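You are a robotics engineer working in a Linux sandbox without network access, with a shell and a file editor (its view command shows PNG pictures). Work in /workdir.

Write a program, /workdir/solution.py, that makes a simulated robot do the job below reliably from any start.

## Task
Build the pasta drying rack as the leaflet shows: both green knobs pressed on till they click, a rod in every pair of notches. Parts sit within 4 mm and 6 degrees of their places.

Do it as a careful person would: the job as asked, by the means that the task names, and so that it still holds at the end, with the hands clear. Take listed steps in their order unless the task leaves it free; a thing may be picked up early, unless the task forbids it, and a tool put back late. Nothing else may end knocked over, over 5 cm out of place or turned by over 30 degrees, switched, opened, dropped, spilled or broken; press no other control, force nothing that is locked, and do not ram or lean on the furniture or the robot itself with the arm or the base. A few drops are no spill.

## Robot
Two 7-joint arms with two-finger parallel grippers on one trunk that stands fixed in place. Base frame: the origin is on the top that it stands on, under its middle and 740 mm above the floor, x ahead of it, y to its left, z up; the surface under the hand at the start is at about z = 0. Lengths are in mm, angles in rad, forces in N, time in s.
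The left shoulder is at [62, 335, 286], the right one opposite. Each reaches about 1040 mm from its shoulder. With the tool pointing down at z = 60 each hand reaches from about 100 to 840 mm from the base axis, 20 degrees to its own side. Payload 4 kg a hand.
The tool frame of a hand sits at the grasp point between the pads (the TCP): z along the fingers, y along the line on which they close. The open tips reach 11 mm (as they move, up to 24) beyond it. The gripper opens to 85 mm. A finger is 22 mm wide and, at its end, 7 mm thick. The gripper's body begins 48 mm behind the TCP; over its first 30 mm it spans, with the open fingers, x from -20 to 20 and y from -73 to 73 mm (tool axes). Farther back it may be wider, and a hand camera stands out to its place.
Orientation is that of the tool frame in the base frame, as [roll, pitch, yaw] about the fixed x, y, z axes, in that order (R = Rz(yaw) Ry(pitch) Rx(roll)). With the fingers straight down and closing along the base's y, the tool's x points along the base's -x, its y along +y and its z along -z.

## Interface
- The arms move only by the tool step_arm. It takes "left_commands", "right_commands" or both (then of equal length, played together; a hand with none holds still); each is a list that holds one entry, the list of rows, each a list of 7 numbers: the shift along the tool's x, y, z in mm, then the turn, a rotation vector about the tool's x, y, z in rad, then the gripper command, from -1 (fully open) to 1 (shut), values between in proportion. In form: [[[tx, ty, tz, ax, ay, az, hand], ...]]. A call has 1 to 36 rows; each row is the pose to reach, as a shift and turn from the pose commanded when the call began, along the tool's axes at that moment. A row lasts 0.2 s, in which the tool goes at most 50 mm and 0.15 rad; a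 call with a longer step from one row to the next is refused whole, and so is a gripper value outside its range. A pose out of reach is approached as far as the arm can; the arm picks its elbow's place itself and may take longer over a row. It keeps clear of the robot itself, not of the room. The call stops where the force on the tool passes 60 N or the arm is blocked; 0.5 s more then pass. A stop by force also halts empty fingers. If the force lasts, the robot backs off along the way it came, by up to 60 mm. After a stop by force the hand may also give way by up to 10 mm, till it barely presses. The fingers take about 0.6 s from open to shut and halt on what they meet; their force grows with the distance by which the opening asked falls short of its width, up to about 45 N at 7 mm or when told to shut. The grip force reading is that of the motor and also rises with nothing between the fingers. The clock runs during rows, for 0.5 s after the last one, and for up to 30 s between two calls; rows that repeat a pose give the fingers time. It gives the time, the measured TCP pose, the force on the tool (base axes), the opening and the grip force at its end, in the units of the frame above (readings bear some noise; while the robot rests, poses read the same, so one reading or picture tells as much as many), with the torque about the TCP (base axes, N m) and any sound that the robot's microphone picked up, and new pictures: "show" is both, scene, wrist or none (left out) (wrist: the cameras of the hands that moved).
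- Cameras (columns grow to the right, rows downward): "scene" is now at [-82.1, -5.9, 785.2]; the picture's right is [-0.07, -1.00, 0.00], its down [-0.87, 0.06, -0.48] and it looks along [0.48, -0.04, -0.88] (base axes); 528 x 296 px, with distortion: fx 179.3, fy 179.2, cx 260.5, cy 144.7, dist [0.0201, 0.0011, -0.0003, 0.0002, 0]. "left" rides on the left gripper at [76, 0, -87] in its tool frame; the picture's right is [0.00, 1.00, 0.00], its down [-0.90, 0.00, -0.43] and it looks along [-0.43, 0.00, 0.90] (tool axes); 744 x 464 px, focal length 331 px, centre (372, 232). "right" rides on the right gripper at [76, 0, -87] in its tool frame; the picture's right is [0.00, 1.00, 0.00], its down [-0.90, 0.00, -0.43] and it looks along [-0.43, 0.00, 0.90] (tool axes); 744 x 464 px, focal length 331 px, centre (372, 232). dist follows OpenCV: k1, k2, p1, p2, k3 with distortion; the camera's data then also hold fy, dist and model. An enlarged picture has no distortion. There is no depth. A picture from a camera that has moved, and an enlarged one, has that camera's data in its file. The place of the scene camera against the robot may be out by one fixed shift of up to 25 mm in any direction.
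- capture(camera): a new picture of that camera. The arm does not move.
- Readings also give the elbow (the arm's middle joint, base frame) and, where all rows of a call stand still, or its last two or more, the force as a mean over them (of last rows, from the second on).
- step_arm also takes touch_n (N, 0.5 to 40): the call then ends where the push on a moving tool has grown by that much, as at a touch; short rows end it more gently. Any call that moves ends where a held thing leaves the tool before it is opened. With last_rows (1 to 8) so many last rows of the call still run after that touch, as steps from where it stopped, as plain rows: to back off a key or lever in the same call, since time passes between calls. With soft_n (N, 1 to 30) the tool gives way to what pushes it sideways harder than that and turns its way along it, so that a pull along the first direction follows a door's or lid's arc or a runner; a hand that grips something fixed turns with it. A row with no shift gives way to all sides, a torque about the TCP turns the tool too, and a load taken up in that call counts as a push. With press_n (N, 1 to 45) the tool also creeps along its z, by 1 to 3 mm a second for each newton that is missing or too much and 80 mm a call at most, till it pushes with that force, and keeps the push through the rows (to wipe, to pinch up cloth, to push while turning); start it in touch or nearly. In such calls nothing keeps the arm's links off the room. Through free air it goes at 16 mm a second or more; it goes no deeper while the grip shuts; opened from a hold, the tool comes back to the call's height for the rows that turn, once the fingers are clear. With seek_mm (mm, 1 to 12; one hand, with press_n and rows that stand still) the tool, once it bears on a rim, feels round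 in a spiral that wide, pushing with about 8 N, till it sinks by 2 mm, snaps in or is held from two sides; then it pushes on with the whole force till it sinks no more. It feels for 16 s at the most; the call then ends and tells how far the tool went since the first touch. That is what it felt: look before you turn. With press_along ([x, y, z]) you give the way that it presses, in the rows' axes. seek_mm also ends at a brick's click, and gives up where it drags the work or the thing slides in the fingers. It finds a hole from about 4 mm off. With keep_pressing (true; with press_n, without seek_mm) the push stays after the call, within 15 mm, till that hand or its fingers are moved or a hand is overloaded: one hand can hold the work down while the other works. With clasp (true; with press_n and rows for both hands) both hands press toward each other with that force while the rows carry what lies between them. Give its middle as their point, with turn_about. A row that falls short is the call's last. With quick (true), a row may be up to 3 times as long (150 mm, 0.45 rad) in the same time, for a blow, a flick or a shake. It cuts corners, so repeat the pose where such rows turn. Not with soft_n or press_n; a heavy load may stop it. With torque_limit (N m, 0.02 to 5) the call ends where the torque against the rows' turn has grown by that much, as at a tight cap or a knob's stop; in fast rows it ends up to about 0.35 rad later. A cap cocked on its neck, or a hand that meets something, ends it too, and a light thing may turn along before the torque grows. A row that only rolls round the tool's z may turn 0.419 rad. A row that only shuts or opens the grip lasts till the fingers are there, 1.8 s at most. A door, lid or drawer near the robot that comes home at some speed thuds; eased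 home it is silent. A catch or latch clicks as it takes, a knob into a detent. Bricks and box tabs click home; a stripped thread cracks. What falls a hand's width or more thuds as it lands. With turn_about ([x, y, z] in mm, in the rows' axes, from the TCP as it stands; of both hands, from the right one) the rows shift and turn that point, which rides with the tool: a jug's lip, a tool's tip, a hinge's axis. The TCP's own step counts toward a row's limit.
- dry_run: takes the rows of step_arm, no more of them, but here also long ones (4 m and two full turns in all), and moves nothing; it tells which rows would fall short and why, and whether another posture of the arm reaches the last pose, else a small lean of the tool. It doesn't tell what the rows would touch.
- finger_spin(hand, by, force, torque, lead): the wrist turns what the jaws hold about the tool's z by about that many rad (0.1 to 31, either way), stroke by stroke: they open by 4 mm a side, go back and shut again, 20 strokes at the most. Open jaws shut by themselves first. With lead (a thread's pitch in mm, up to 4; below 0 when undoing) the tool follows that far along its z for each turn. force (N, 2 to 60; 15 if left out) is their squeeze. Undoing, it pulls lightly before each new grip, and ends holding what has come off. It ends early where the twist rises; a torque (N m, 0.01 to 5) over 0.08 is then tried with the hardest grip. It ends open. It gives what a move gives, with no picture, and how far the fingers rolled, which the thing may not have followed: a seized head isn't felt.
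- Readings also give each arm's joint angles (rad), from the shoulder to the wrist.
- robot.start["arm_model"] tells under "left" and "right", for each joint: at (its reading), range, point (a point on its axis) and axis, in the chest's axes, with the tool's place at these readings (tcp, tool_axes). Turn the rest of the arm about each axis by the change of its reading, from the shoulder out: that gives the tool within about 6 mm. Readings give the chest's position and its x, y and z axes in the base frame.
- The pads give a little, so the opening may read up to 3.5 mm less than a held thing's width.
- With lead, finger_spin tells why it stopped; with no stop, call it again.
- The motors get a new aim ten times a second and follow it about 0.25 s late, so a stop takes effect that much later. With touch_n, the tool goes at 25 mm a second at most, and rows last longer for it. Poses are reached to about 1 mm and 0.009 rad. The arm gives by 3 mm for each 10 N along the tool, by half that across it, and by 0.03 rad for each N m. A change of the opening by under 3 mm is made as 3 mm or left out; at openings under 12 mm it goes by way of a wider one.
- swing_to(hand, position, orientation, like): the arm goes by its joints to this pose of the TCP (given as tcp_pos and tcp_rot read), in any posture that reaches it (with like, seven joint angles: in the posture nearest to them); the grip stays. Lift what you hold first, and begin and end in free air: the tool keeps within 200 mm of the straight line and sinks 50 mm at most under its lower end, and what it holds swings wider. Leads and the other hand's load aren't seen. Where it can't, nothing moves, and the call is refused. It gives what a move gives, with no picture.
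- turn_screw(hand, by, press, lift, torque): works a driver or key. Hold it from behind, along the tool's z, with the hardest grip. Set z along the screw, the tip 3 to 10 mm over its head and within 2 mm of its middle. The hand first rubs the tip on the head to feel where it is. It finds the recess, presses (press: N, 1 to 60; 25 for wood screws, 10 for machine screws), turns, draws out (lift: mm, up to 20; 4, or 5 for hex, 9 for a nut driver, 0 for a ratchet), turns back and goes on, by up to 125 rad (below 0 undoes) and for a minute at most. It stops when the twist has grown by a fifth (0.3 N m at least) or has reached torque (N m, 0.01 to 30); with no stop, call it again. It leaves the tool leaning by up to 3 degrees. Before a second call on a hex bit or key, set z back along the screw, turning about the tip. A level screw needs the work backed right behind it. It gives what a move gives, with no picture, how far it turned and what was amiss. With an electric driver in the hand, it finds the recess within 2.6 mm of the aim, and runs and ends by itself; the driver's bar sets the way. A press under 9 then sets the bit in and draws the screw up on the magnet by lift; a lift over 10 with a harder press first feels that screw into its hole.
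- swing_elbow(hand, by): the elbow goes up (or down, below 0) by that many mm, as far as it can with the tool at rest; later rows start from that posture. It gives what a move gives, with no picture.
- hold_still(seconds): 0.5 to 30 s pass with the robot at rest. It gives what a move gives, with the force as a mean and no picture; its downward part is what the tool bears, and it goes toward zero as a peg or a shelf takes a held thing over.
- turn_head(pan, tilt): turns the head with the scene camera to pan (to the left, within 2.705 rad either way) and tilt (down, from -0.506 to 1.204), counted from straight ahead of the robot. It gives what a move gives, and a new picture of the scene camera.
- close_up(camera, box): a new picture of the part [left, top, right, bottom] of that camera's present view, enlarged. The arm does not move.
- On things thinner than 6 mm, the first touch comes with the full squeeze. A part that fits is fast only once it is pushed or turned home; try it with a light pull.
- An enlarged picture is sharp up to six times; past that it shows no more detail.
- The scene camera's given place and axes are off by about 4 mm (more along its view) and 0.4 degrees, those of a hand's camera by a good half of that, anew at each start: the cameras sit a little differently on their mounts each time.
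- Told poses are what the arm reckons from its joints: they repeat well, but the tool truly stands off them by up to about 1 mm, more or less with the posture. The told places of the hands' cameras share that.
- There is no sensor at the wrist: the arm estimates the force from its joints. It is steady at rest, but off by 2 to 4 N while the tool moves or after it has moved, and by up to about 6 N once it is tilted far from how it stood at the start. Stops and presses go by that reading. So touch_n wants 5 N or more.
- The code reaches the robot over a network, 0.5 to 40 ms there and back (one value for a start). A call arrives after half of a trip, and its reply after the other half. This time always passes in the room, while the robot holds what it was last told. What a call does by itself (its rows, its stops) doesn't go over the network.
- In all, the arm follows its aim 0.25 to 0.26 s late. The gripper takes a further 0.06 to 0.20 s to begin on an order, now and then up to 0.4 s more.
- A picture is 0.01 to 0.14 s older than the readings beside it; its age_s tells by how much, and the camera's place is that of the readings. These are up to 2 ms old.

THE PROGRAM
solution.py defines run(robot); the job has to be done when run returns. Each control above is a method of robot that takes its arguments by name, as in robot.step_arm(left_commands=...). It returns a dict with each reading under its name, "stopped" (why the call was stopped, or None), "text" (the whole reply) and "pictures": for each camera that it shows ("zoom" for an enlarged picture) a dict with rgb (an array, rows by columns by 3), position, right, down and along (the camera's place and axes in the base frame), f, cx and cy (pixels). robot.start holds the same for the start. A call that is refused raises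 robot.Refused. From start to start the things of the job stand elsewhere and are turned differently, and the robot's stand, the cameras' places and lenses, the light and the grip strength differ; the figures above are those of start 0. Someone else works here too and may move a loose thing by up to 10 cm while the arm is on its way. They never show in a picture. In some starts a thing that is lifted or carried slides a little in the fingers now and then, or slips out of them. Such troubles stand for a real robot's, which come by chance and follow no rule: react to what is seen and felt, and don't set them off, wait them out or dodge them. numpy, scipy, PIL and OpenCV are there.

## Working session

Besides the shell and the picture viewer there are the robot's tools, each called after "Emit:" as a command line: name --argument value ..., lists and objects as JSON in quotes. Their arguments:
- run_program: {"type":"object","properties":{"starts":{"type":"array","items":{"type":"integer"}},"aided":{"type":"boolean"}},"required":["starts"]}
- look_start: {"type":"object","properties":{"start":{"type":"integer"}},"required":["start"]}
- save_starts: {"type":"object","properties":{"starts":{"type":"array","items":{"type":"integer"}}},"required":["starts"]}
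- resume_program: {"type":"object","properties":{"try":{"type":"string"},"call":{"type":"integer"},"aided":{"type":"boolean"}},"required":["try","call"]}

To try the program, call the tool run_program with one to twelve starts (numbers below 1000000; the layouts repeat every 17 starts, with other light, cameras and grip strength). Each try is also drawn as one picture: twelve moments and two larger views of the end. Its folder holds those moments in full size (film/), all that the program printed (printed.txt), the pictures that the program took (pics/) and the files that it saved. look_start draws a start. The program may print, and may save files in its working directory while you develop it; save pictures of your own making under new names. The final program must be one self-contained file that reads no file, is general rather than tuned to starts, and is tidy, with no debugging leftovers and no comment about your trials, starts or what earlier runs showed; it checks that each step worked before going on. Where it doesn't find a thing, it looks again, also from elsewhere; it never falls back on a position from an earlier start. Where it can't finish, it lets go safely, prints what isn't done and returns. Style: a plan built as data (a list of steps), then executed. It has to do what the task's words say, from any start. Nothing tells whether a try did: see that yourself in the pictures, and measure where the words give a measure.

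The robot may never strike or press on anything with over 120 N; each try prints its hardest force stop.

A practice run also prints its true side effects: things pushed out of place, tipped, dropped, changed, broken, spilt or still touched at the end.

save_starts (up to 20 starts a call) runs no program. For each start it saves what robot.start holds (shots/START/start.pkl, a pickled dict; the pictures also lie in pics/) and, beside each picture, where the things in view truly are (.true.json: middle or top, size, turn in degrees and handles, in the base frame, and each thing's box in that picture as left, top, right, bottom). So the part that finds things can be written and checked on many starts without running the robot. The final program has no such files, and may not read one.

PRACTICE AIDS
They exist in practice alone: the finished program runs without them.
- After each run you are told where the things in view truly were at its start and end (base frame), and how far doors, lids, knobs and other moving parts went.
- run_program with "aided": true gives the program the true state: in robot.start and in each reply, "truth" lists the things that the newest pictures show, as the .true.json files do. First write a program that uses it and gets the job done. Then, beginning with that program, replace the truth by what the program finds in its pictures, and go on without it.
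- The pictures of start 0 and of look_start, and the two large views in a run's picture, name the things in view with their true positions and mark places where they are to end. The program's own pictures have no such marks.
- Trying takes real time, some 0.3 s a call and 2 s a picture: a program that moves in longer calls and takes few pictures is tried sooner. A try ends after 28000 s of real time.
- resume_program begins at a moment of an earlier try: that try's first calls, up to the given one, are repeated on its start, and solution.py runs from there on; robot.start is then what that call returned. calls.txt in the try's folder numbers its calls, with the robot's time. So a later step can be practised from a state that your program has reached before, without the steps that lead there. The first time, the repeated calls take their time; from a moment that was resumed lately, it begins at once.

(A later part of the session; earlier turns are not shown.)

```bash
cd /workdir && cut -c1-250 runs/018_start1/log.txt | grep -v sight | head -150
```

```text
[  57.0]   fit base [ 344.8 -185.1   -0.1] rpy[ 0.   0.  39.3] sup 0.88 fill 0.71 ev 4352 len 4444 
[  57.0]   fit leaflet [ 533.7 -179.8    4.1] rpy[ 60.6   0.  -89.9] sup 0.90 fill 0.94 ev 3886 len 4533 
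[  57.0] things [('wall', [1095, 0, 750]), ('leaflet', [609, -180, 136]), ('base', [345, -185, 26]), ('post', [467, 149, 131]), ('post', [467, 224, 131]), ('arm', [248, 127, 21]), ('arm', [313, 128, 21]), ('bar', [370, 129, 13]), ('knob', [409, 13, 2
[ 136.0] cameras [[2.8, 0.1, -4.1, 1.1, 1.2, -2.2], [2.0, 3.2, -1.8, -5.6, 1.7, -3.5]] [ 345.1 -184.6   -0.1] rpy[ 0.   0.  39.3] [0.88, 0.82, 0.87, 0.86, 0.81, 0.87, 0.88, 0.87]
[ 136.0] STEP post 1 cpu 40
[ 136.0]   choice left cost 0.1 thing [467. 149. 131.] grasp (0, 192) lean 0.0 tool [467.2 149.5 214.3] rpy[179.9  -0.1 -89.4] setdown False q [ 0.46  0.22  0.    1.56 -0.    1.36  1.1 ]
[ 156.0]   fit examine post [467.8 149.    7.5] rpy[-0.1 -0.   0.6] sup 0.97 fill 0.80 ev 521 len 453 #1 moved [ 0.8 -0.2  0.8] rpy[-0.  -0.1 -0. ] spread [0.16 0.09 0.26]
[ 167.7]   fit held post [ 260.5 -222.4   97.9] rpy[-0.3 -0.1 39.3] sup 0.99 fill 0.94 ev 500 len 414 #2 moved [ 0.6 -0.6  0. ] rpy[-0.2 -0.3 -0.2] spread [0.12 0.03 0.16] grip [ -0.   -0.6 208.3] rpy[ 179.8    0.3 -179.8]
[ 170.2]   fit held post [ 264.5 -250.5   67.4] rpy[-0.  -0.1 39.2] sup 0.99 fill 0.94 ev 522 len 436 #3 moved [-0.1 -0.  -0. ] rpy[-0.  0. -0.] spread [0.12 0.03 0.15] grip [  0.   -0.6 208.3] rpy[ 179.7    0.2 -179.8]
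[ 170.2]   fit mate base [ 345.4 -185.    -0.2] rpy[-0.   0.1 39.2] sup 0.97 fill 0.70 ev 2434 len 2217 #4 moved [-0.  -0.5 -0.2] rpy[-0.  0. -0.] spread [0.06 0.05 0.13]
[ 176.0]   insert post 1 short -0.4 rel [-0.2 -0.  -0.4] rpy[ 0.1 -0.2  0.1] F [ 2.5 -0.4  4.9]
[ 181.4]   fit placed post 1 [ 263.8 -251.7   19.6] rpy[-0.1  0.3 39.3] sup 0.99 fill 0.78 ev 319 len 231 #5 moved [-0.3 -0.1 -2.3] rpy[-0.1  0.3  0.1] spread [0.36 0.14 0.7 ]
[ 181.4] STEP post 2 cpu 43
[ 181.4]   choice left cost 0.1 thing [467. 224. 131.] grasp (0, 192) lean 0.0 tool [466.6 224.4 213.5] rpy[180.   -0.1 -89.4] setdown False q [ 0.22  0.38  0.    1.34 -0.    1.42  1.34]
[ 188.6]   fit examine post [467.3 224.4   7.8] rpy[-0.  -0.   0.9] sup 0.98 fill 0.82 ev 609 len 453 #6 moved [0.7 0.3 1.9] rpy[ 0.  -0.1  0.3] spread [0.15 0.11 0.24]
[ 199.4]   fit held post [422.8 -90.   96.2] rpy[-0.1 -0.  39.1] sup 1.00 fill 0.94 ev 425 len 394 #7 moved [ 0.8 -0.3 -0.2] rpy[-0.2 -0.4 -0.1] spread [0.14 0.03 0.16] grip [ -1.7  -0.3 206.1] rpy[ 179.8    0.4 -179.9]
[ 202.2]   fit held post [ 426.3 -119.9   66.7] rpy[-0.1  0.5 39. ] sup 0.99 fill 0.94 ev 449 len 423 #8 moved [-0.1  0.  -0.1] rpy[ 0.   0.  -0.1] spread [0.13 0.03 0.15] grip [ -1.6  -0.3 206.2] rpy[ 179.8    0.4 -179.8]
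[ 202.2]   fit mate base [ 345.4 -185.1   -0.2] rpy[-0.1  0.1 39.3] sup 0.94 fill 0.81 ev 2500 len 2480 #9 moved [-0.  -0.1  0. ] rpy[-0.   0.   0.1] spread [0.04 0.06 0.14]
[ 209.8]   insert post 2 short -0.2 rel [ 0.4 -0.1 -0.2] rpy[-0.1  0.2 -0.3] F [1.3 0.7 5.4]
[ 214.9]   fit placed post 2 [ 426.6 -119.    21. ] rpy[-0.1  0.2 39.1] sup 0.96 fill 0.82 ev 285 len 233 #10 moved [-0.3 -0.4 -0.7] rpy[-0.1  0.2 -0.2] spread [0.36 0.14 0.73]
[ 214.9] STEP arm 1 cpu 46
[ 214.9]   choice right cost 0.8 thing [313. 128.  21.] grasp (57, 13) lean 0 tool [313.2  71.1  36.5] rpy[-180.     0.3   90.6] setdown False q [0.92 0.62 0.   1.55 0.   0.98 0.65]
[ 223.8]    route right [[129.0, -670.0, 400.0], [328.0, -77.0, 288.0], [363.0, 72.0, 141.0]]
[ 235.0]   fit examine arm [312.8 128.7   9.2] rpy[ 0.  -0.  90.6] sup 0.96 fill 0.75 ev 1291 len 700 #11 moved [ 0.7 -0.2  1.5] rpy[ 0.  -0.3 -0. ] spread [0.07 0.05 0.21]
[ 242.5]    route right [[312.0, 72.0, 77.0], [279.0, -126.0, 332.0], [255.0, -184.0, 333.0]]
[ 249.1]   fit held arm [ 294.1 -229.8  300.6] rpy[  0.1  -1.8 129.4] sup 0.95 fill 0.95 ev 459 len 377 #12 moved [-3.   0.2 -4.2] rpy[-0.  -1.8  0. ] spread [0.04 0.04 0.14] grip [60.1  0.2 33. ] rpy[180.    1.8 180. ]
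[ 252.1]   fit held arm [ 238.  -267.4  281.3] rpy[  0.4   0.1 129.5] sup 0.99 fill 0.95 ev 483 len 355 #13 moved [ 4.1 -0.   0.1] rpy[0.  0.2 0. ] spread [0.04 0.04 0.21] grip [56.   0.1 32.8] rpy[180.    1.7 179.9]
[ 252.1]   fit mate post [ 263.7 -251.6   21.7] rpy[ 0.   0.1 38.9] sup 0.98 fill 0.65 ev 1442 len 770 #14 moved [-0.1  0.2  2.1] rpy[ 0.1 -0.2 -0.5] spread [0.14 0.08 0.06]
[ 259.2]   insert arm 1 short -0.0 rel [-0.3  0.  -0. ] rpy[-0.2  0.4  0.2] F [-0.6 -2.   6.6]
[ 264.3]   fit placed arm 1 [ 262.6 -249.4  219.8] rpy[ -0.    0.2 129.4] sup 0.99 fill 0.96 ev 368 len 376 #15 moved [ 2.3 -0.3 -1.9] rpy[-0.   0.2  0.1] spread [0.32 0.08 0.55]
[ 264.3] STEP arm 2 cpu 50
[ 264.3]   choice right cost 0.7 thing [248. 127.  21.] grasp (57, 13) lean 0 tool [248.4  70.4  36.6] rpy[180.    0.2  90.6] setdown False q [1.24 0.47 0.   1.83 0.   0.84 0.34]
[ 272.9]   fit examine arm [247.8 127.6   8.1] rpy[ 0.   0.3 90.6] sup 0.99 fill 0.86 ev 1254 len 704 #16 moved [0.3 0.1 0.2] rpy[ 0.   0.1 -0. ] spread [0.08 0.04 0.22]
[ 286.7]   fit held arm [454.3 -94.8 308. ] rpy[  0.1   0.4 129.8] sup 0.99 fill 0.98 ev 621 len 345 #17 moved [ 0.3 -0.2  0.5] rpy[0.  0.3 0.3] spread [0.03 0.04 0.08] grip [57.3 -0.2 28.2] rpy[-180.    -0.3  179.7]
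[ 289.7]   fit held arm [ 403.  -137.4  283.6] rpy[  0.    0.7 129.4] sup 0.98 fill 0.96 ev 459 len 350 #18 moved [-0.3  0.  -0.4] rpy[ 0.1  0.8 -0. ] spread [0.05 0.04 0.21] grip [57.6 -0.1 28.6] rpy[-179.9   -1.1  179.7]
[ 289.7]   fit mate post [ 426.4 -118.6   23.2] rpy[ 0.   0.1 39. ] sup 0.96 fill 0.56 ev 1463 len 766 #19 moved [0.1 0.4 2.2] rpy[ 0.2 -0.2 -0.1] spread [0.15 0.09 0.06]
[ 297.5]   insert arm 2 short -1.4 rel [-0.3 -0.4 -1.4] rpy[-0.   0.3  0. ] F [-0.1 -2.5  2. ]
[ 301.9]   fit placed arm 2 [ 426.6 -117.7  220.4] rpy[ -0.1  -0.7 129.2] sup 0.99 fill 0.94 ev 539 len 372 #20 moved [ 0.8 -0.4 -2.8] rpy[-0.1 -0.7 -0.1] spread [0.23 0.07 0.55]
[ 301.9] STEP tie bar cpu 54
[ 301.9]   choice right cost 0.5 thing [370. 129.  13.] grasp (-30, 6) lean 0.0 tool [369.3 158.6  33.4] rpy[-180.     0.3   90.5] setdown False q [1.08 0.73 0.   1.35 0.   1.07 0.5 ]
[ 301.9]    route right [[392.0, -76.0, 336.0], [388.0, -3.0, 324.0], [319.0, 159.0, 138.0]]
[ 310.8]   fit examine bar [369.9 129.    8.7] rpy[-0.  -0.1 90.5] sup 0.99 fill 0.97 ev 995 len 799 #21 moved [ 0.5 -0.4  1.8] rpy[-0.  -0.4  0. ] spread [0.08 0.05 0.2 ]
[ 318.0]    route right [[369.0, 160.0, 76.0], [291.0, 17.0, 255.0], [204.0, -264.0, 331.0]]
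[ 322.5]    reply right [ 209.  -261.5  334.5] rpy[179.3  -1.1  40.8] w 26.0 F [11.8  1.   1.7] ['the right upper arm leant on something, up to 14 N']
[ 323.8]    reply right [ 208.1 -263.1  333.2] rpy[179.4  -0.6  41. ] w 26.8 F [11.4  0.   2. ] ['the right upper arm leant on something, up to 11 N']
[ 324.8]    reply right [ 208.1 -263.1  333.2] rpy[179.4  -0.6  41. ] w 26.8 F [11.4 -0.2  1.9] ['the right upper arm leant on something, up to 9 N']
[ 324.8]   fit held bar [ 185.6 -283.9  307.2] rpy[   0.6    3.9 -139.4] sup 0.27 fill 0.53 ev -160 len 442 #22 moved [0.5 0.6 2.1] rpy[-0.   3.3 -0.3] spread [0.06 0.15 1.18] grip [-31.5   0.6  25.8] rpy[ 180.    -3.3 -179.7]
[ 324.8]   fit held bar [ 167.  -297.2  322.9] rpy[   0.6   -3.8 -140.3] sup 0.40 fill 0.75 ev -120 len 407 #23 moved [23.1 -1.4 18.2] rpy[-0.  -4.4 -1.2] spread [0.06 0.12 0.72] grip [-54.1  -1.4   9.8] rpy[ 180.     4.4 -178.8]
[ 324.8] TROUBLE Trouble("the bar isn't seen in the fingers") ['carry_out:1811', 'insert:1727', 'measure_grip:1694']
[ 328.9]    reply left [130.4 670.2 399.8] rpy[179.9   0.1  34.3] w 37.2 F [1.4 0.3 0.2] ['the right upper arm leant on something, up to 9 N']
[ 329.9]    reply right [ 208.  -263.2  333.1] rpy[179.4  -0.6  41. ] w 26.8 F [11.2 -0.4  1.8] ['the right upper arm leant on something, up to 9 N']
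[ 332.8]    reply right [ 206.8 -263.7  392.3] rpy[179.7  -0.6  39.8] w 24.7 F [5.6 1.  2.7] ['the right upper arm leant on something, up to 9 N']
[ 336.6]    reply right [ 123.9 -669.6  401.3] rpy[179.5   0.2 -35.1] w 22.9 F [ 1.4 -2.2 -0.1] ['the right upper arm leant on something, up to 6 N']
[ 391.2]   fit base again [ 345.2 -184.8   -0. ] rpy[ 0.   0.  39.2] sup 0.91 fill 0.64 ev 2352 len 2436 
[ 391.2]   fit post 1 again [ 263.5 -251.2   22.9] rpy[ 0.  -0.1 40. ] sup 0.88 fill 0.59 ev 419 len 340 
[ 391.2]   fit post 2 again [ 426.5 -118.7   21.4] rpy[ 0.1  0.2 37.5] sup 0.90 fill 0.87 ev 981 len 861 
[ 391.2]   fit arm 1 again [ 263.5 -251.3  222. ] rpy[  0.7   0.2 129.4] sup 0.82 fill 0.72 ev 1138 len 843 
[ 391.2]   fit arm 2 again [ 427.7 -117.9  222.4] rpy[ -1.1   0.1 129.3] sup 0.85 fill 0.86 ev 2519 len 1376 
[ 391.2]   fit leaflet [ 533.5 -180.2    4.2] rpy[ 60.4  -0.  -90. ] sup 0.84 fill 0.85 ev 3297 len 4475 
[ 391.2] things [('wall', [1095, 0, 750]), ('holder', [467, 149, 16]), ('holder', [467, 224, 15]), ('leaflet', [610, -180, 136]), ('base', [345, -185, 26]), ('post', [263, -251, 146]), ('post', [427, -119, 148]), ('arm', [262, -249, 233]), ('arm', [4
[ 391.2] STEP tie bar cpu 69
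[ 406.6]    reply right [ 205.  -263.6  331.5] rpy[179.7  -0.1  39.7] w 22.4 F [ 2.7 -3.6  1.6] ['the right upper arm leant on something, up to 9 N']
[ 407.7]   fit held bar [ 178.6 -286.2  306.4] rpy[   0.2   -2.5 -139.4] sup 0.66 fill 0.95 ev 113 len 390 #24 moved [4.6 0.4 2.7] rpy[-0.  -2.5  0.9] spread [0.15 0.07 0.87] grip [-35.5   0.4  25.2] rpy[180.    2.5 179.1]
[ 407.7]   fit held bar [ 212.  -258.3  298.8] rpy[   1.1   27.  -137. ] sup 0.94 fill 0.97 ev 268 len 338 #25 moved [-39.    0.2  -4.8] rpy[ 0.9 27.   3.2] spread [3.67 0.2  1.9 ] grip [ 8.   0.2 32.8] rpy[-179.1  -27.   176.8]
[ 415.3]   fit held bar [ 351.2 -216.5  285.2] rpy[   0.2    0.3 -141.6] sup 0.90 fill 0.97 ev 148 len 217 #26 moved [14.2 -0.1  0.1] rpy[ 0.2  0.1 -0.6] spread [0.29 0.07 0.23] grip [-4.8  0.8 39.2] rpy[-179.3  -27.1  177.6]
[ 415.3]   fit mate post [ 263.6 -251.4   22.4] rpy[ 0.   0.2 39.2] sup 0.85 fill 0.64 ev 474 len 304 #27 moved [ 0.  -0.4  0.7] rpy[-0.1  0.2  0.5] spread [0.2  0.34 0.36]
[ 415.3]   fit mate post [ 426.3 -118.5   23.5] rpy[ 0.1  0.  38.9] sup 0.00 fill 0.00 ev 0 len 0 #28 moved [0. 0. 0.] rpy[0. 0. 0.] spread [0.7 0.7 0.7]
[ 415.3] TROUBLE Trouble("the post isn't where it was") ['carry_out:1811', 'insert:1729', 'measure_mates:1701']
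[ 475.8]   fit base again [ 345.1 -184.8   -0. ] rpy[ 0.   0.  39.2] sup 0.88 fill 0.64 ev 2109 len 2288 
[ 475.8]   fit post 1 again [ 263.1 -251.2   23.8] rpy[ 0.2  0.  40.1] sup 0.84 fill 0.60 ev 477 len 439 
[ 475.8]   fit post 2 again [ 426.4 -118.9   21.5] rpy[-0.   0.2 37.3] sup 0.89 fill 0.82 ev 949 len 876 
[ 475.8]   fit arm 1 again [ 263.9 -251.4  223.2] rpy[  0.5   0.3 129.5] sup 0.97 fill 0.75 ev 1875 len 1085 
[ 475.8]   fit arm 2 again [ 427.7 -117.9  222.3] rpy[ -1.1  -0.  129.3] sup 0.93 fill 0.89 ev 2924 len 1485 
[ 475.8]   fit leaflet [ 533.7 -180.1    3.7] rpy[ 60.6   0.  -90. ] sup 0.77 fill 0.88 ev 3202 len 5017 
[ 475.8] things [('wall', [1095, 0, 750]), ('holder', [467, 149, 16]), ('holder', [467, 224, 15]), ('leaflet', [610, -180, 136]), ('base', [345, -185, 26]), ('post', [264, -251, 147]), ('post', [426, -119, 148]), ('arm', [262, -249, 233]), ('arm', [4
[ 475.8] STEP tie bar cpu 86
[ 475.8]    route right [[301.0, -560.0, 417.0], [411.0, 129.0, 311.0], [314.0, 304.0, 93.0]]
[ 497.0]   fit held bar [305.5 307.6  59.9] rpy[  0.4   1.5 149.9] sup 0.46 fill 0.75 ev -8 len 203 #29 moved [-12.9   0.5   0.9] rpy[0.1 1.4 0. ] spread [2.54 0.17 1.48] grip [ 6.3  0.8 32.5] rpy[-179.2  -28.5  177.5]
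[ 497.0]   fit held bar [282.  322.9  52.3] rpy[  0.9   9.8 147.9] sup 0.98 fill 1.00 ev 244 len 209 #30 moved [15.1 -1.1 -6.6] rpy[ 0.5  9.7 -2.1] spread [0.04 0.05 0.1 ] grip [-15.2   0.3  51.9] rpy[-179.8  -36.9  180. ]
[ 497.0]   setdown [295. 315.   0.] rpy[  0.   0. 150.]
[ 502.4]    reply right [330.2 294.1  38.1] rpy[179.9  37.1 -30.2] w 22.1 F [ 1.  -4.2  3.1] ["stopped in row 1 (right hand): the force on the tool changed by as much as was asked; the commanded pose now lies on the row's line, as far along as the to
[ 505.3] STEP tie bar cpu 88
[ 505.3]   choice right cost 2.1 thing [295. 315.   6.] grasp (-30, 6) lean 0.0 tool [321.  300.   26.7] rpy[180.   0. -30.] setdown False q [ 1.19  0.92  0.    0.98  0.    1.25 -1.71]
[ 510.4]   fit examine bar [294.  315.9   5.6] rpy[ -0.    2.2 149.7] sup 0.96 fill 0.90 ev 934 len 804 #31 moved [ 1.3 -0.3  5.6] rpy[-0.   2.2 -0.3] spread [0.07 0.05 0.19]
[ 522.6]    reply right [ 210.7 -259.2  331.2] rpy[179.9  -1.9  38. ] w 22.4 F [13.9 14.9 -0.3] ['the right upper arm leant on something, up to 22 N']
[ 523.8]    reply right [ 207.9 -260.3  331.6] rpy[179.7  -1.4  38.8] w 22.1 F [12.6  9.1  0.3] ['the right upper arm leant on something, up to 18 N']
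[ 524.8]    reply right [ 207.8 -260.2  331.6] rpy[179.8  -1.4  38.8] w 22.1 F [12.5  9.2  0.4] ['the right upper arm leant on something, up to 14 N']
[ 524.8]   fit held bar [ 196.  -269.7  306. ] rpy[   0.3   -4.2 -141.8] sup 0.99 fill 1.00 ev 423 len 384 #32 moved [-13.8  -0.    0.6] rpy[ 0.  -5.7 -0.5] spread [0.08 0.03 0.24] grip [-16.5  -0.   25.3] rpy[-180.     5.7 -179.5]
[ 527.0]    reply right [ 369.2 -200.1  305.2] rpy[-179.3   -4.1   39.9] w 22.1 F [ 0.1 -1.5  1.4] ['the right upper arm leant on something, up to 14 N']
[ 528.8]   fit held bar [ 363.1 -205.7  284.6] rpy[   0.     0.2 -140.6] sup 1.00 fill 1.00 ev 448 len 387 #33 moved [ 0.2  0.  -0.8] rpy[-0.   0.5  0.1] spread [0.07 0.03 0.29] grip [-16.8  -0.   26.1] rpy[-180.     5.2 -179.5]
[ 528.8]   fit mate post [ 263.4 -251.6   22.9] rpy[-0.   0.2 39.3] sup 0.81 fill 0.65 ev 394 len 238 #34 moved [-0.2  0.   0.4] rpy[-0.   0.1  0.1] spread [0.24 0.4  0.44]
[ 528.8]   fit mate post [ 426.4 -117.9   23.1] rpy[ 0.1  0.1 39.1] sup 0.93 fill 0.67 ev 528 len 270 #35 moved [ 0.5  0.3 -0.5] rpy[-0.   0.1  0.2] spread [0.18 0.36 0.33]
[ 534.7]   insert tie bar short -2.2 rel [ 0.3 -0.3 -2.2] rpy[-0.   0.4  0.2] F [ 1.8 -0.2  7. ]
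[ 539.3]   fit placed tie bar [ 344.7 -185.3  246.9] rpy[-0.   0.3 39.5] sup 0.94 fill 0.99 ev 464 len 505 #36 moved [-1.2 -0.1 -2.1] rpy[-0.   0.3  0.3] spread [1.03 0.07 0.57]
[ 539.3] STEP knob 1 cpu 91
[ 539.3]   choice right cost 1.4 thing [122.  36.  13.] grasp (0, 20) lean 0.0 tool [121.8  36.1  29.9] rpy[-180.     0.    66.5] setdown False q [ 1.27  0.37  0.    2.04 -0.    0.73 -0.1 ]
[ 546.3]   fit examine knob [122.1  36.1  -0.7] rpy[-0.   0.  -0.1] sup 0.98 fill 0.75 ev 333 len 348 #37 moved [ 0.3 -0.  -0.3] rpy[-0.   0.  -6.6] spread [0.07 0.07 0.19]
[ 555.9] TROUBLE Trouble("the knob wasn't caught") ['carry_out:1805', 'take:1662']
[ 560.9]    route right [[121.0, 36.0, 89.0], [298.0, -77.0, 292.0], [400.0, -90.0, 370.0]]
[ 606.0]   fit base again [ 345.  -185.     0.1] rpy[ 0.  -0.  39.4] sup 0.90 fill 0.66 ev 3018 len 3130 
[ 606.0]   fit post 1 again [ 262.7 -251.6   23.4] rpy[ 0.2  0.2 40.2] sup 0.96 fill 0.74 ev 490 len 333 
[ 606.0]   fit post 2 again [ 426.3 -118.8   21.8] rpy[-0.   0.2 37.3] sup 0.95 fill 0.84 ev 939 len 851 
[ 606.0]   fit arm 1 again [ 263.3 -251.6  222.6] rpy[  1.   -0.1 129.5] sup 0.95 fill 0.88 ev 1707 len 941 
[ 606.0]   fit arm 2 again [ 427.6 -117.9  222.4] rpy[ -0.8   0.  129.3] sup 0.89 fill 0.84 ev 2641 len 1342 
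[ 606.0]   fit tie bar again [ 345.5 -185.   248.3] rpy[-0.1  0.2 39.7] sup 0.75 fill 0.84 ev 1116 len 1186 
[ 606.0]   fit leaflet [ 533.6 -180.1    3.8] rpy[ 60.6   0.1 -89.9] sup 0.85 fill 0.87 ev 3465 len 4564 
[ 606.0] things [('wall', [1095, 0, 750]), ('holder', [467, 149, 16]), ('holder', [467, 224, 15]), ('leaflet', [609, -180, 136]), ('base', [345, -185, 26]), ('post', [264, -252, 148]), ('post', [426, -118, 148]), ('arm', [262, -250, 233]), ('arm', [4
[ 606.0] STEP knob 1 cpu 107
[ 606.0]   choice right cost 2.6 thing [71. 94. 13.] grasp (0, 20) lean 0.0 tool [71.5 94.1 30.6] rpy[-180.     0.   102.3] setdown False q [ 0.93  0.64 -0.77  1.77  0.54  0.95 -0.14]
[ 624.9]    route right [[130.0, -668.0, 401.0], [257.0, -27.0, 295.0], [120.0, 105.0, 136.0]]
[ 635.5]   fit examine knob [71.3 94.1 -0.7] rpy[-0.   0.   0.7] sup 0.99 fill 0.79 ev 350 len 356 #38 moved [-0.2 -0.  -1. ] rpy[-0.  -0.   3.4] spread [0.04 0.1  0.2 ]
[ 645.2]    route right [[71.0, 94.0, 70.0], [189.0, -106.0, 298.0], [218.0, -290.0, 340.0]]
[ 651.0]   fit held knob [ 218.1 -289.   310.3] rpy[   0.1   -1.5 -140.9] sup 0.99 fill 0.71 ev 125 len 127 #39 moved [0.5 0.4 0.6] rpy[ 0.1 -1.3 -0. ] spread [0.18 0.04 0.21] grip [-0.3  0.4 30.3] rpy[-179.9    1.3 -180. ]
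[ 653.3]   fit held knob [ 265.2 -250.9  301.7] rpy[   0.5   -1.4 -140.9] sup 0.99 fill 0.70 ev 160 len 163 #40 moved [-0.3 -0.   0.8] rpy[ 0.4 -1.2  0. ] spread [0.11 0.03 0.15] grip [ 0.   0.4 29.5] rpy[-179.6    2.4  180. ]
[ 653.3]   fit mate post [ 263.4 -252.1   22.7] rpy[-0.1  0.2 39.6] sup 0.86 fill 0.81 ev 191 len 194 #41 moved [-0.1  0.  -0.3] rpy[-0.1 -0.   0.2] spread [0.69 0.66 0.11]
[ 657.2]    reply right [ 263.  -251.2  292. ] rpy[-179.6   -2.3   39.1] w 24.4 F [ 0.6 -2.4  3.5] ["stopped in row 1 (right hand): the force on the tool changed by as much as was asked; the commanded pose now lies on the row's line, as far along as 
[ 657.2]   insert knob 1 short 1.3 rel [-0.6 -0.4  1.3] rpy[ 0.  -0.2 -0.3] F [ 0.6 -2.4  3.5]
[ 659.3]    reply right [ 265.3 -251.2  290.1] rpy[-179.7   -2.8   39.2] w 24.4 F [-0.9 -2.3 19.6] ['heard: snap']
[ 663.0] TROUBLE Trouble('a move fell short') ['carry_out:1815', 'let_go:1757', 'move:979']
[ 711.6]   fit base again [ 345.2 -184.8    0.1] rpy[ 0.  -0.  39.3] sup 0.88 fill 0.64 ev 2979 len 3157 
[ 711.6]   fit post 1 again [ 263.5 -251.2   22.9] rpy[ 0.2  0.1 40. ] sup 0.90 fill 0.75 ev 423 len 332 
[ 711.6]   fit post 2 again [ 426.5 -118.6   21.8] rpy[-0.   0.1 37.3] sup 0.95 fill 0.86 ev 1004 len 848 
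[ 711.6]   fit arm 1 again [ 263.6 -251.3  222.6] rpy[  1.1  -0.  129.6] sup 0.96 fill 0.87 ev 1683 len 939 
[ 711.6]   fit arm 2 again [ 427.1 -118.3  222.6] rpy[  0.6  -0.  129.4] sup 0.89 fill 0.85 ev 2392 len 1340 
[ 711.6]   fit tie bar again [ 345.6 -184.9  248.5] rpy[-0.2  0.2 39.7] sup 0.74 fill 0.83 ev 1028 len 1181 
[ 711.6]   fit leaflet [ 533.6 -180.1    4.2] rpy[ 60.5   0.  -90. ] sup 0.85 fill 0.87 ev 3464 len 4559 
[ 711.6] things [('wall', [1095, 0, 750]), ('holder', [467, 149, 16]), ('holder', [467, 224, 15]), ('leaflet', [610, -180, 136]), ('base', [345, -185, 26]), ('post', [264, -251, 147]), ('post', [427, -118, 148]), ('arm', [262, -250, 233]), ('arm', [4
[ 782.8]   fit base again [ 344.9 -184.8    0.1] rpy[ 0.  -0.  39.3] sup 0.90 fill 0.65 ev 5831 len 6196 
[ 782.8]   fit post 1 again [ 263.8 -251.7   21.8] rpy[-0.2  0.2 38.8] sup 0.98 fill 0.89 ev 903 len 703 
[ 782.8]   fit post 2 again [ 426.5 -119.1   21.8] rpy[-0.1  0.2 38.8] sup 0.95 fill 0.85 ev 1308 len 946 
[ 782.8]   fit arm 1 again [ 263.9 -251.5  222.7] rpy[  1.1   0.1 129.7] sup 0.91 fill 0.68 ev 2093 len 1281 
[ 782.8]   fit arm 2 again [ 427.  -118.5  222.3] rpy[  0.4   0.3 129.4] sup 0.85 fill 0.86 ev 2816 len 1634 
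[ 782.8]   fit tie bar again [ 345.4 -185.   248.5] rpy[-0.1  0.2 39.7] sup 0.77 fill 0.84 ev 1196 len 1275 
[ 782.8]   fit leaflet [ 533.2 -180.2    5.4] rpy[ 60.2  -0.1 -90. ] sup 0.85 fill 0.88 ev 6573 len 8894 
[ 782.8] things [('wall', [1095, 0, 750]), ('holder', [467, 149, 16]), ('holder', [467, 224, 15]), ('leaflet', [610, -180, 137]), ('base', [345, -185, 26]), ('post', [263, -251, 147]), ('post', [426, -118, 148]), ('arm', [262, -250, 233]), ('arm', [4
[ 782.8] STEP knob 1 cpu 148
[ 782.8]   choice right cost 3.0 thing [410.  13.  20.] grasp (0, 20) lean 0.0 tool [409.5  12.7  37.2] rpy[180.    0.   87.3] setdown False q [0.7  0.66 0.   1.47 0.   1.01 0.82]
[ 810.4]    route right [[132.0, -671.0, 400.0], [385.0, -72.0, 385.0], [459.0, 10.0, 142.0]]
[ 820.6]   fit examine knob [409.7  13.4   7.7] rpy[-0.   0.   3.5] sup 0.96 fill 1.00 ev 312 len 352 #42 moved [0.1 0.7 0.8] rpy[-0.   0.   6.2] spread [0.04 0.07 0.16]
[ 829.9]    route right [[409.0, 14.0, 78.0], [592.0, -48.0, 330.0], [288.0, -306.0, 340.0]]
[ 836.7]   fit held knob [ 289.1 -305.9  308.9] rpy[  0.1  -2.1 -65.4] sup 0.97 fill 0.79 ev 118 len 130 #43 moved [0.9 0.2 0.5] rpy[ 0.1 -2.1 -0. ] spread [0.13 0.04 0.16] grip [-0.9  0.2 29.9] rpy[-179.9    2.1 -180. ]
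[ 838.9]   fit held knob [ 263.8 -250.7  300.4] rpy[ -0.   -0.3 -65.5] sup 0.97 fill 0.83 ev 156 len 167 #44 moved [-0.1  0.   0.2] rpy[-0.1 -0.3 -0. ] spread [0.09 0.02 0.13] grip [-0.9  0.2 29.7] rpy[ 180.     2.4 -180. ]
[ 838.9]   fit mate post [ 263.6 -251.6   22.6] rpy[ 0.6 -0.5 39.5] sup 0.19 fill 0.10 ev -86 len 204 #45 moved [ 0.4 -0.1  0. ] rpy[ 0.7 -0.6 -0.1] spread [0.28 0.68 0.62]
[ 838.9] TROUBLE Trouble("the post isn't where it was") ['carry_out:1811', 'insert:1729', 'measure_mates:1701']
[ 898.5]   fit base again [ 345.2 -185.     0.1] rpy[ 0.  -0.  39.3] sup 0.89 fill 0.67 ev 2858 len 2947 
[ 898.5]   fit post 1 again [ 263.4 -251.6   22.7] rpy[ 0.2  0.3 40. ] sup 1.00 fill 0.78 ev 426 len 287 
[ 898.5]   fit post 2 again [ 426.6 -119.1   21.7] rpy[-0.1  0.2 38.4] sup 0.98 fill 0.83 ev 1019 len 726 
[ 898.5]   fit arm 1 again [ 263.7 -251.7  222.7] rpy[  0.9   0.1 129.6] sup 0.95 fill 0.82 ev 1472 len 856 
[ 898.5]   fit arm 2 again [ 427.1 -118.5  222.5] rpy[  0.5   0.  129.3] sup 0.87 fill 0.84 ev 2426 len 1364 
[ 898.5]   fit tie bar again [ 345.6 -185.   248.5] rpy[-0.2  0.1 39.7] sup 0.76 fill 0.79 ev 1023 len 1113 
```

```bash
cd /workdir && cat dev/off1.out | grep -v " rod [1-6] " | head -170
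```

```text
layout 2 missing {} base [323.18  21.5    0.09] rpy[-0.   -0.   97.02] 32s
   post 1   left  cost  0.1 at [448. 433. 133.] grasp (0, 192) d8.4 lean 0.0 0.4s 
   post 2   left  cost  0.1 at [448. 358. 133.] grasp (0, 192) d8.4 lean 0.0 0.3s 
   arm 1    right cost  0.8 at [228. 339.  22.] grasp (57, 13) d8.6 lean 0 0.7s 
   arm 2    right cost  0.8 at [292. 339.  21.] grasp (57, 13) d8.6 lean 0 0.4s 
   tie bar  left  cost  0.6 at [389. 375.  14.] grasp (-30, 6) d3.4 lean 0.0 0.2s 
   knob 1   left  cost  1.0 at [489. 285.  19.] grasp (0, 20) d13.6 lean 0.0 0.7s 
   knob 2   right cost  5.4 at [442. -86.  12.] grasp (0, 20) d11 lean -0.35 0.3s 
layout 3 missing {} base [346.8   40.22  -0.14] rpy[ 0.03  0.01 22.09] 30s
   post 1   left  cost  0.2 at [466. 485. 131.] grasp (0, 192) d8.4 lean 0.0 0.5s 
   post 2   left  cost  0.1 at [465. 411. 131.] grasp (0, 192) d8.4 lean 0.0 0.3s 
   arm 1    left  cost  2.1 at [310. 392.  22.] grasp (57, 13) d8.6 lean 0 1.0s 
   arm 2    left  cost  3.0 at [204. 474.  21.] grasp (57, 13) d7 lean 0.35 0.7s 
   tie bar  left  cost  0.3 at [367. 391.  12.] grasp (-30, 6) d3.4 lean 0.0 0.3s 
   knob 1   right cost  1.5 at [257. 211.  12.] grasp (0, 20) d13.6 lean 0.0 0.9s 
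   knob 2   right cost  2.1 at [331. 214.  13.] grasp (0, 20) d13.6 lean 0.0 0.5s 
layout 4 missing {} base [343.8  -33.81  -0.03] rpy[ 0.01 -0.03 79.28] 29s
   post 1   left  cost  0.1 at [463. 369. 135.] grasp (0, 192) d8.4 lean 0.0 0.5s 
   post 2   left  cost  0.1 at [458. 295. 136.] grasp (0, 192) d8.4 lean 0.0 0.3s 
   arm 1    right cost  1.2 at [303. 285.  22.] grasp (57, 13) d8.6 lean 0 0.9s 
   arm 2    right cost  3.8 at [198. 295.  22.] grasp (57, 13) d8.6 lean 0 0.4s 
   tie bar  left  cost  0.3 at [378. 327.  14.] grasp (-30, 6) d3.4 lean 0.0 0.3s 
   knob 1   right cost  1.1 at [383. 154.  21.] grasp (0, 20) d13.6 lean 0.0 0.8s 
   knob 2   right cost  4.2 at [ 485. -139.   12.] grasp (0, 20) d11 lean -0.35 0.4s 
layout 5 missing {} base [313.48  38.29  -0.08] rpy[-0.01 -0.02 33.97] 29s
   post 1   left  cost  0.2 at [463. 423. 132.] grasp (0, 192) d8.4 lean 0.0 0.5s 
   post 2   left  cost  0.2 at [461. 348. 132.] grasp (0, 192) d8.4 lean 0.0 0.3s 
   arm 1    right cost  0.9 at [306. 332.  21.] grasp (57, 13) d8.6 lean 0 1.0s 
   arm 2    right cost  0.9 at [240. 333.  20.] grasp (57, 13) d8.6 lean 0 0.4s 
   tie bar  left  cost  0.5 at [400. 348.  14.] grasp (-30, 6) d3.4 lean 0.0 0.2s 
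   knob 1   left  cost  0.9 at [486. 223.  20.] grasp (0, 20) d13.6 lean 0.0 1.0s 
   knob 2   left  cost  2.0 at [493. 113.  13.] grasp (0, 20) d13.6 lean 0.0 0.6s 
layout 6 missing {} base [325.53  45.66  -0.14] rpy[ -0.02   0.01 171.06] 76s
   post 1   left  cost  0.1 at [465. 444. 133.] grasp (0, 192) d8.4 lean 0.0 1.1s 
   post 2   left  cost  0.1 at [467. 370. 135.] grasp (0, 192) d8.4 lean 0.0 0.7s 
   arm 1    right cost  1.0 at [248. 343.  22.] grasp (57, 13) d8.6 lean 0 1.8s 
   arm 2    right cost  1.0 at [313. 345.  22.] grasp (57, 13) d8.6 lean 0 1.1s 
   tie bar  left  cost  0.2 at [370. 347.  15.] grasp (-30, 6) d3.4 lean 0.0 0.8s 
   knob 1   left  cost  0.9 at [408. 487.  21.] grasp (0, 20) d13.6 lean 0.0 1.9s 
   knob 2   right cost  4.2 at [55. 87. 13.] grasp (0, 20) d13.6 lean 0.0 0.9s 
layout 7 missing {} base [305.5   27.12   0.04] rpy[  0.     0.   178.24] 33s
   post 1   left  cost  0.1 at [426. 440. 133.] grasp (0, 192) d8.4 lean 0.0 0.4s 
   post 2   left  cost  0.2 at [426. 367. 126.] grasp (0, 192) d8.4 lean 0.0 0.3s 
   arm 1    right cost  1.1 at [208. 339.  21.] grasp (57, 13) d8.6 lean 0 0.8s 
   arm 2    right cost  2.3 at [310. 376.  21.] grasp (92, 13) d8.6 lean 0 0.5s 
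   tie bar  left  cost  0.2 at [367. 338.  14.] grasp (-30, 6) d3.4 lean 0.0 0.2s 
   knob 1   left  cost  1.5 at [525. 293.  13.] grasp (0, 20) d13.6 lean 0.0 0.8s 
   knob 2   left  cost  4.2 at [424. 156.  12.] grasp (0, 20) d11 lean -0.35 0.4s 
layout 8 missing {} base [350.35  -9.73  -0.09] rpy[ 0.01 -0.   11.93] 35s
   post 1   left  cost  0.1 at [445. 459. 131.] grasp (0, 192) d8.4 lean 0.0 0.5s 
   post 2   left  cost  0.1 at [450. 384. 127.] grasp (0, 192) d8.4 lean 0.0 0.3s 
   arm 1    left  cost  0.8 at [406. 483.  19.] grasp (57, 13) d8.6 lean 0 0.7s 
   arm 2    right cost  0.9 at [297. 352.  20.] grasp (57, 13) d8.6 lean 0 0.5s 
   tie bar  left  cost  0.7 at [354. 356.  13.] grasp (-30, 6) d3.4 lean 0.0 0.3s 
   knob 1   right cost  1.6 at [349. 148.  12.] grasp (0, 20) d13.6 lean 0.0 0.9s 
   knob 2   right cost  1.6 at [297. 140.  12.] grasp (0, 20) d13.6 lean 0.0 0.5s 
layout 9 missing {} base [288.62   0.55  -0.03] rpy[ 0.   -0.06  5.34] 38s
   post 1   left  cost  0.2 at [454. 424. 134.] grasp (0, 192) d8.4 lean 0.0 0.5s 
   post 2   left  cost  0.2 at [451. 355. 148.] grasp (0, 192) d8.4 lean 0.0 0.3s 
   arm 1    right cost  0.9 at [192. 215.  20.] grasp (57, 13) d8.6 lean 0 0.9s 
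   arm 2    right cost  2.0 at [299. 330.  22.] grasp (57, 13) d8.6 lean 0 0.6s 
   tie bar  left  cost  0.5 at [366. 370.  14.] grasp (-30, 6) d3.4 lean 0.0 0.2s 
   knob 1   left  cost  0.9 at [423. 232.  20.] grasp (0, 20) d13.6 lean 0.0 0.9s 
   knob 2   left  cost  1.5 at [529. 346.  13.] grasp (0, 20) d13.6 lean 0.0 0.5s 
layout 10 missing {} base [268.31 -74.85  -0.05] rpy[-0.03  0.01 -0.98] 36s
   post 1   left  cost  0.2 at [405. 326. 133.] grasp (0, 192) d8.4 lean 0.0 0.6s 
   post 2   left  cost  0.2 at [402. 251. 133.] grasp (0, 192) d8.4 lean 0.0 0.4s 
   arm 1    right cost  1.0 at [246. 236.  20.] grasp (57, 13) d8.6 lean 0 0.6s 
   arm 2    right cost  4.2 at [159. 322.  20.] grasp (92, 13) d7 lean 0.35 0.1s 
   tie bar  right cost  0.3 at [303. 233.  14.] grasp (-30, 6) d3.4 lean 0.0 0.3s 
   knob 1   right cost  3.5 at [330.  35.  12.] grasp (0, 20) d11 lean -0.35 0.3s 
   knob 2 TROUBLE no knob can be taken [array([453.,  91.,  13.])]
layout 11 missing {} base [304.83 -82.53   0.05] rpy[ -0.02  -0.04 101.47] 32s
   post 1   left  cost  0.2 at [450. 328. 135.] grasp (0, 192) d8.4 lean 0.0 0.6s 
   post 2   left  cost  0.2 at [447. 253. 134.] grasp (0, 192) d8.4 lean 0.0 0.4s 
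   arm 1    right cost  1.1 at [292. 239.  23.] grasp (57, 13) d8.6 lean 0 0.8s 
   arm 2    left  cost  6.1 at [180. 353.  15.] grasp (92, 13) d7 lean 0.35 0.2s 
   tie bar  right cost  0.1 at [349. 237.  16.] grasp (-30, 6) d3.4 lean 0.0 0.3s 
   knob 1   right cost  1.1 at [384. 134.  22.] grasp (0, 20) d13.6 lean 0.0 1.0s 
   knob 2   right cost  1.5 at [474.  -2.  13.] grasp (0, 20) d13.6 lean 0.0 0.6s 
layout 12 missing {} base [322.73 -30.27  -0.06] rpy[-0.01 -0.02 12.01] 35s
   post 1   left  cost  0.1 at [456. 454. 134.] grasp (0, 192) d8.4 lean 0.0 0.5s 
   post 2   left  cost  0.1 at [460. 380. 134.] grasp (0, 192) d8.4 lean 0.0 0.3s 
   arm 1    right cost  0.9 at [222. 319.  21.] grasp (57, 13) d8.6 lean 0 0.9s 
   arm 2    right cost  0.9 at [307. 351.  22.] grasp (57, 13) d8.6 lean 0 0.6s 
   tie bar  left  cost  0.3 at [364. 354.  16.] grasp (-30, 6) d3.4 lean 0.0 0.3s 
   knob 1   left  cost  0.9 at [418. 356.  21.] grasp (0, 20) d13.6 lean 0.0 0.8s 
   knob 2   right cost  3.2 at [362. 132.  13.] grasp (0, 20) d11 lean -0.35 0.3s 
layout 13 missing {} base [349.58 -40.67  -0.09] rpy[ 0.02  0.   89.81] 34s
   post 1   left  cost  0.1 at [454. 373. 137.] grasp (0, 192) d8.4 lean 0.0 0.6s 
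   post 2   left  cost  0.2 at [453. 300. 131.] grasp (0, 192) d8.4 lean 0.0 0.3s 
   arm 1    right cost  1.0 at [303. 247.  22.] grasp (57, 13) d8.6 lean 0 0.9s 
   arm 2    right cost  1.5 at [118. 114.  15.] grasp (57, 13) d8.6 lean 0 0.5s 
   tie bar  left  cost  0.3 at [382. 275.  14.] grasp (-30, 6) d3.4 lean 0.0 0.3s 
   knob 1   left  cost  1.0 at [515. 427.  15.] grasp (0, 20) d13.6 lean 0.0 0.8s 
   knob 2   left  cost  1.2 at [498. 360.  23.] grasp (0, 20) d13.6 lean 0.0 0.4s 
layout 14 missing {} base [ 314.95 -138.59    0.04] rpy[0.01 0.   3.82] 37s
   post 1   left  cost  0.2 at [467. 335. 148.] grasp (0, 192) d8.4 lean 0.0 0.6s 
   post 2   left  cost  0.1 at [464. 263. 128.] grasp (0, 192) d8.4 lean 0.0 0.4s 
   arm 1    right cost  0.9 at [309. 246.  20.] grasp (57, 13) d8.6 lean 0 1.0s 
   arm 2    right cost  1.6 at [152. 138.  14.] grasp (57, 13) d8.6 lean 0 0.4s 
   tie bar  right cost  0.9 at [364. 248.   9.] grasp (-30, 6) d3.4 lean 0.0 0.3s 
   knob 1   left  cost  0.9 at [498. 120.  21.] grasp (0, 20) d13.6 lean 0.0 1.0s 
   knob 2   right cost  1.1 at [240. 301.  19.] grasp (0, 20) d13.6 lean 0.0 0.5s 
layout 15 missing {} base [321.88   5.55   0.02] rpy[ 0.03 -0.05 31.24] 34s
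   post 1   left  cost  0.2 at [443. 424. 133.] grasp (0, 192) d8.4 lean 0.0 0.5s 
   post 2   left  cost  0.1 at [446. 349. 133.] grasp (0, 192) d8.4 lean 0.0 0.3s 
   arm 1    right cost  1.6 at [224. 373.  22.] grasp (57, 13) d8.6 lean 0 0.9s 
   arm 2    right cost  2.8 at [311. 374.  21.] grasp (57, 13) d7 lean 0.35 0.6s 
   tie bar  left  cost  0.2 at [383. 312.  13.] grasp (-30, 6) d3.4 lean 0.0 0.2s 
   knob 1   right cost  2.5 at [319. 214.  21.] grasp (0, 20) d11 lean -0.35 0.6s 
   knob 2   left  cost  2.2 at [516. 502.  14.] grasp (0, 3) d4.5 lean -2.18 1.0s SETDOWN
        -> [342.85 525.    11.89] rpy[  0.    81.36 180.  ]
   knob 2 TROUBLE no knob can be taken [array([330., 525.,  12.])]
layout 16 missing {} base [294.31 245.75   0.09] rpy[-0.    0.05  4.89] 27s
   post 1   left  cost  0.8 at [455. 526. 132.] grasp (0, 192) d8.4 lean 0.0 0.3s 
   post 2   left  cost  0.1 at [448. 602. 133.] grasp (0, 192) d8.4 lean 0.0 0.2s 
   arm 1    left  cost  1.1 at [302. 493.  21.] grasp (57, 13) d8.6 lean 0 0.5s 
   arm 2    left  cost  3.4 at [195. 504.  21.] grasp (57, 13) d8.6 lean 0 0.2s 
   tie bar  left  cost  1.2 at [359. 499.  14.] grasp (-60, 6) d3.4 lean 0 0.1s 
   knob 1   left  cost  1.8 at [474. 302.  12.] grasp (0, 20) d13.6 lean 0.0 0.6s 
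   knob 2   left  cost  3.3 at [420. 368.  20.] grasp (0, 20) d11 lean -0.35 0.2s 
```

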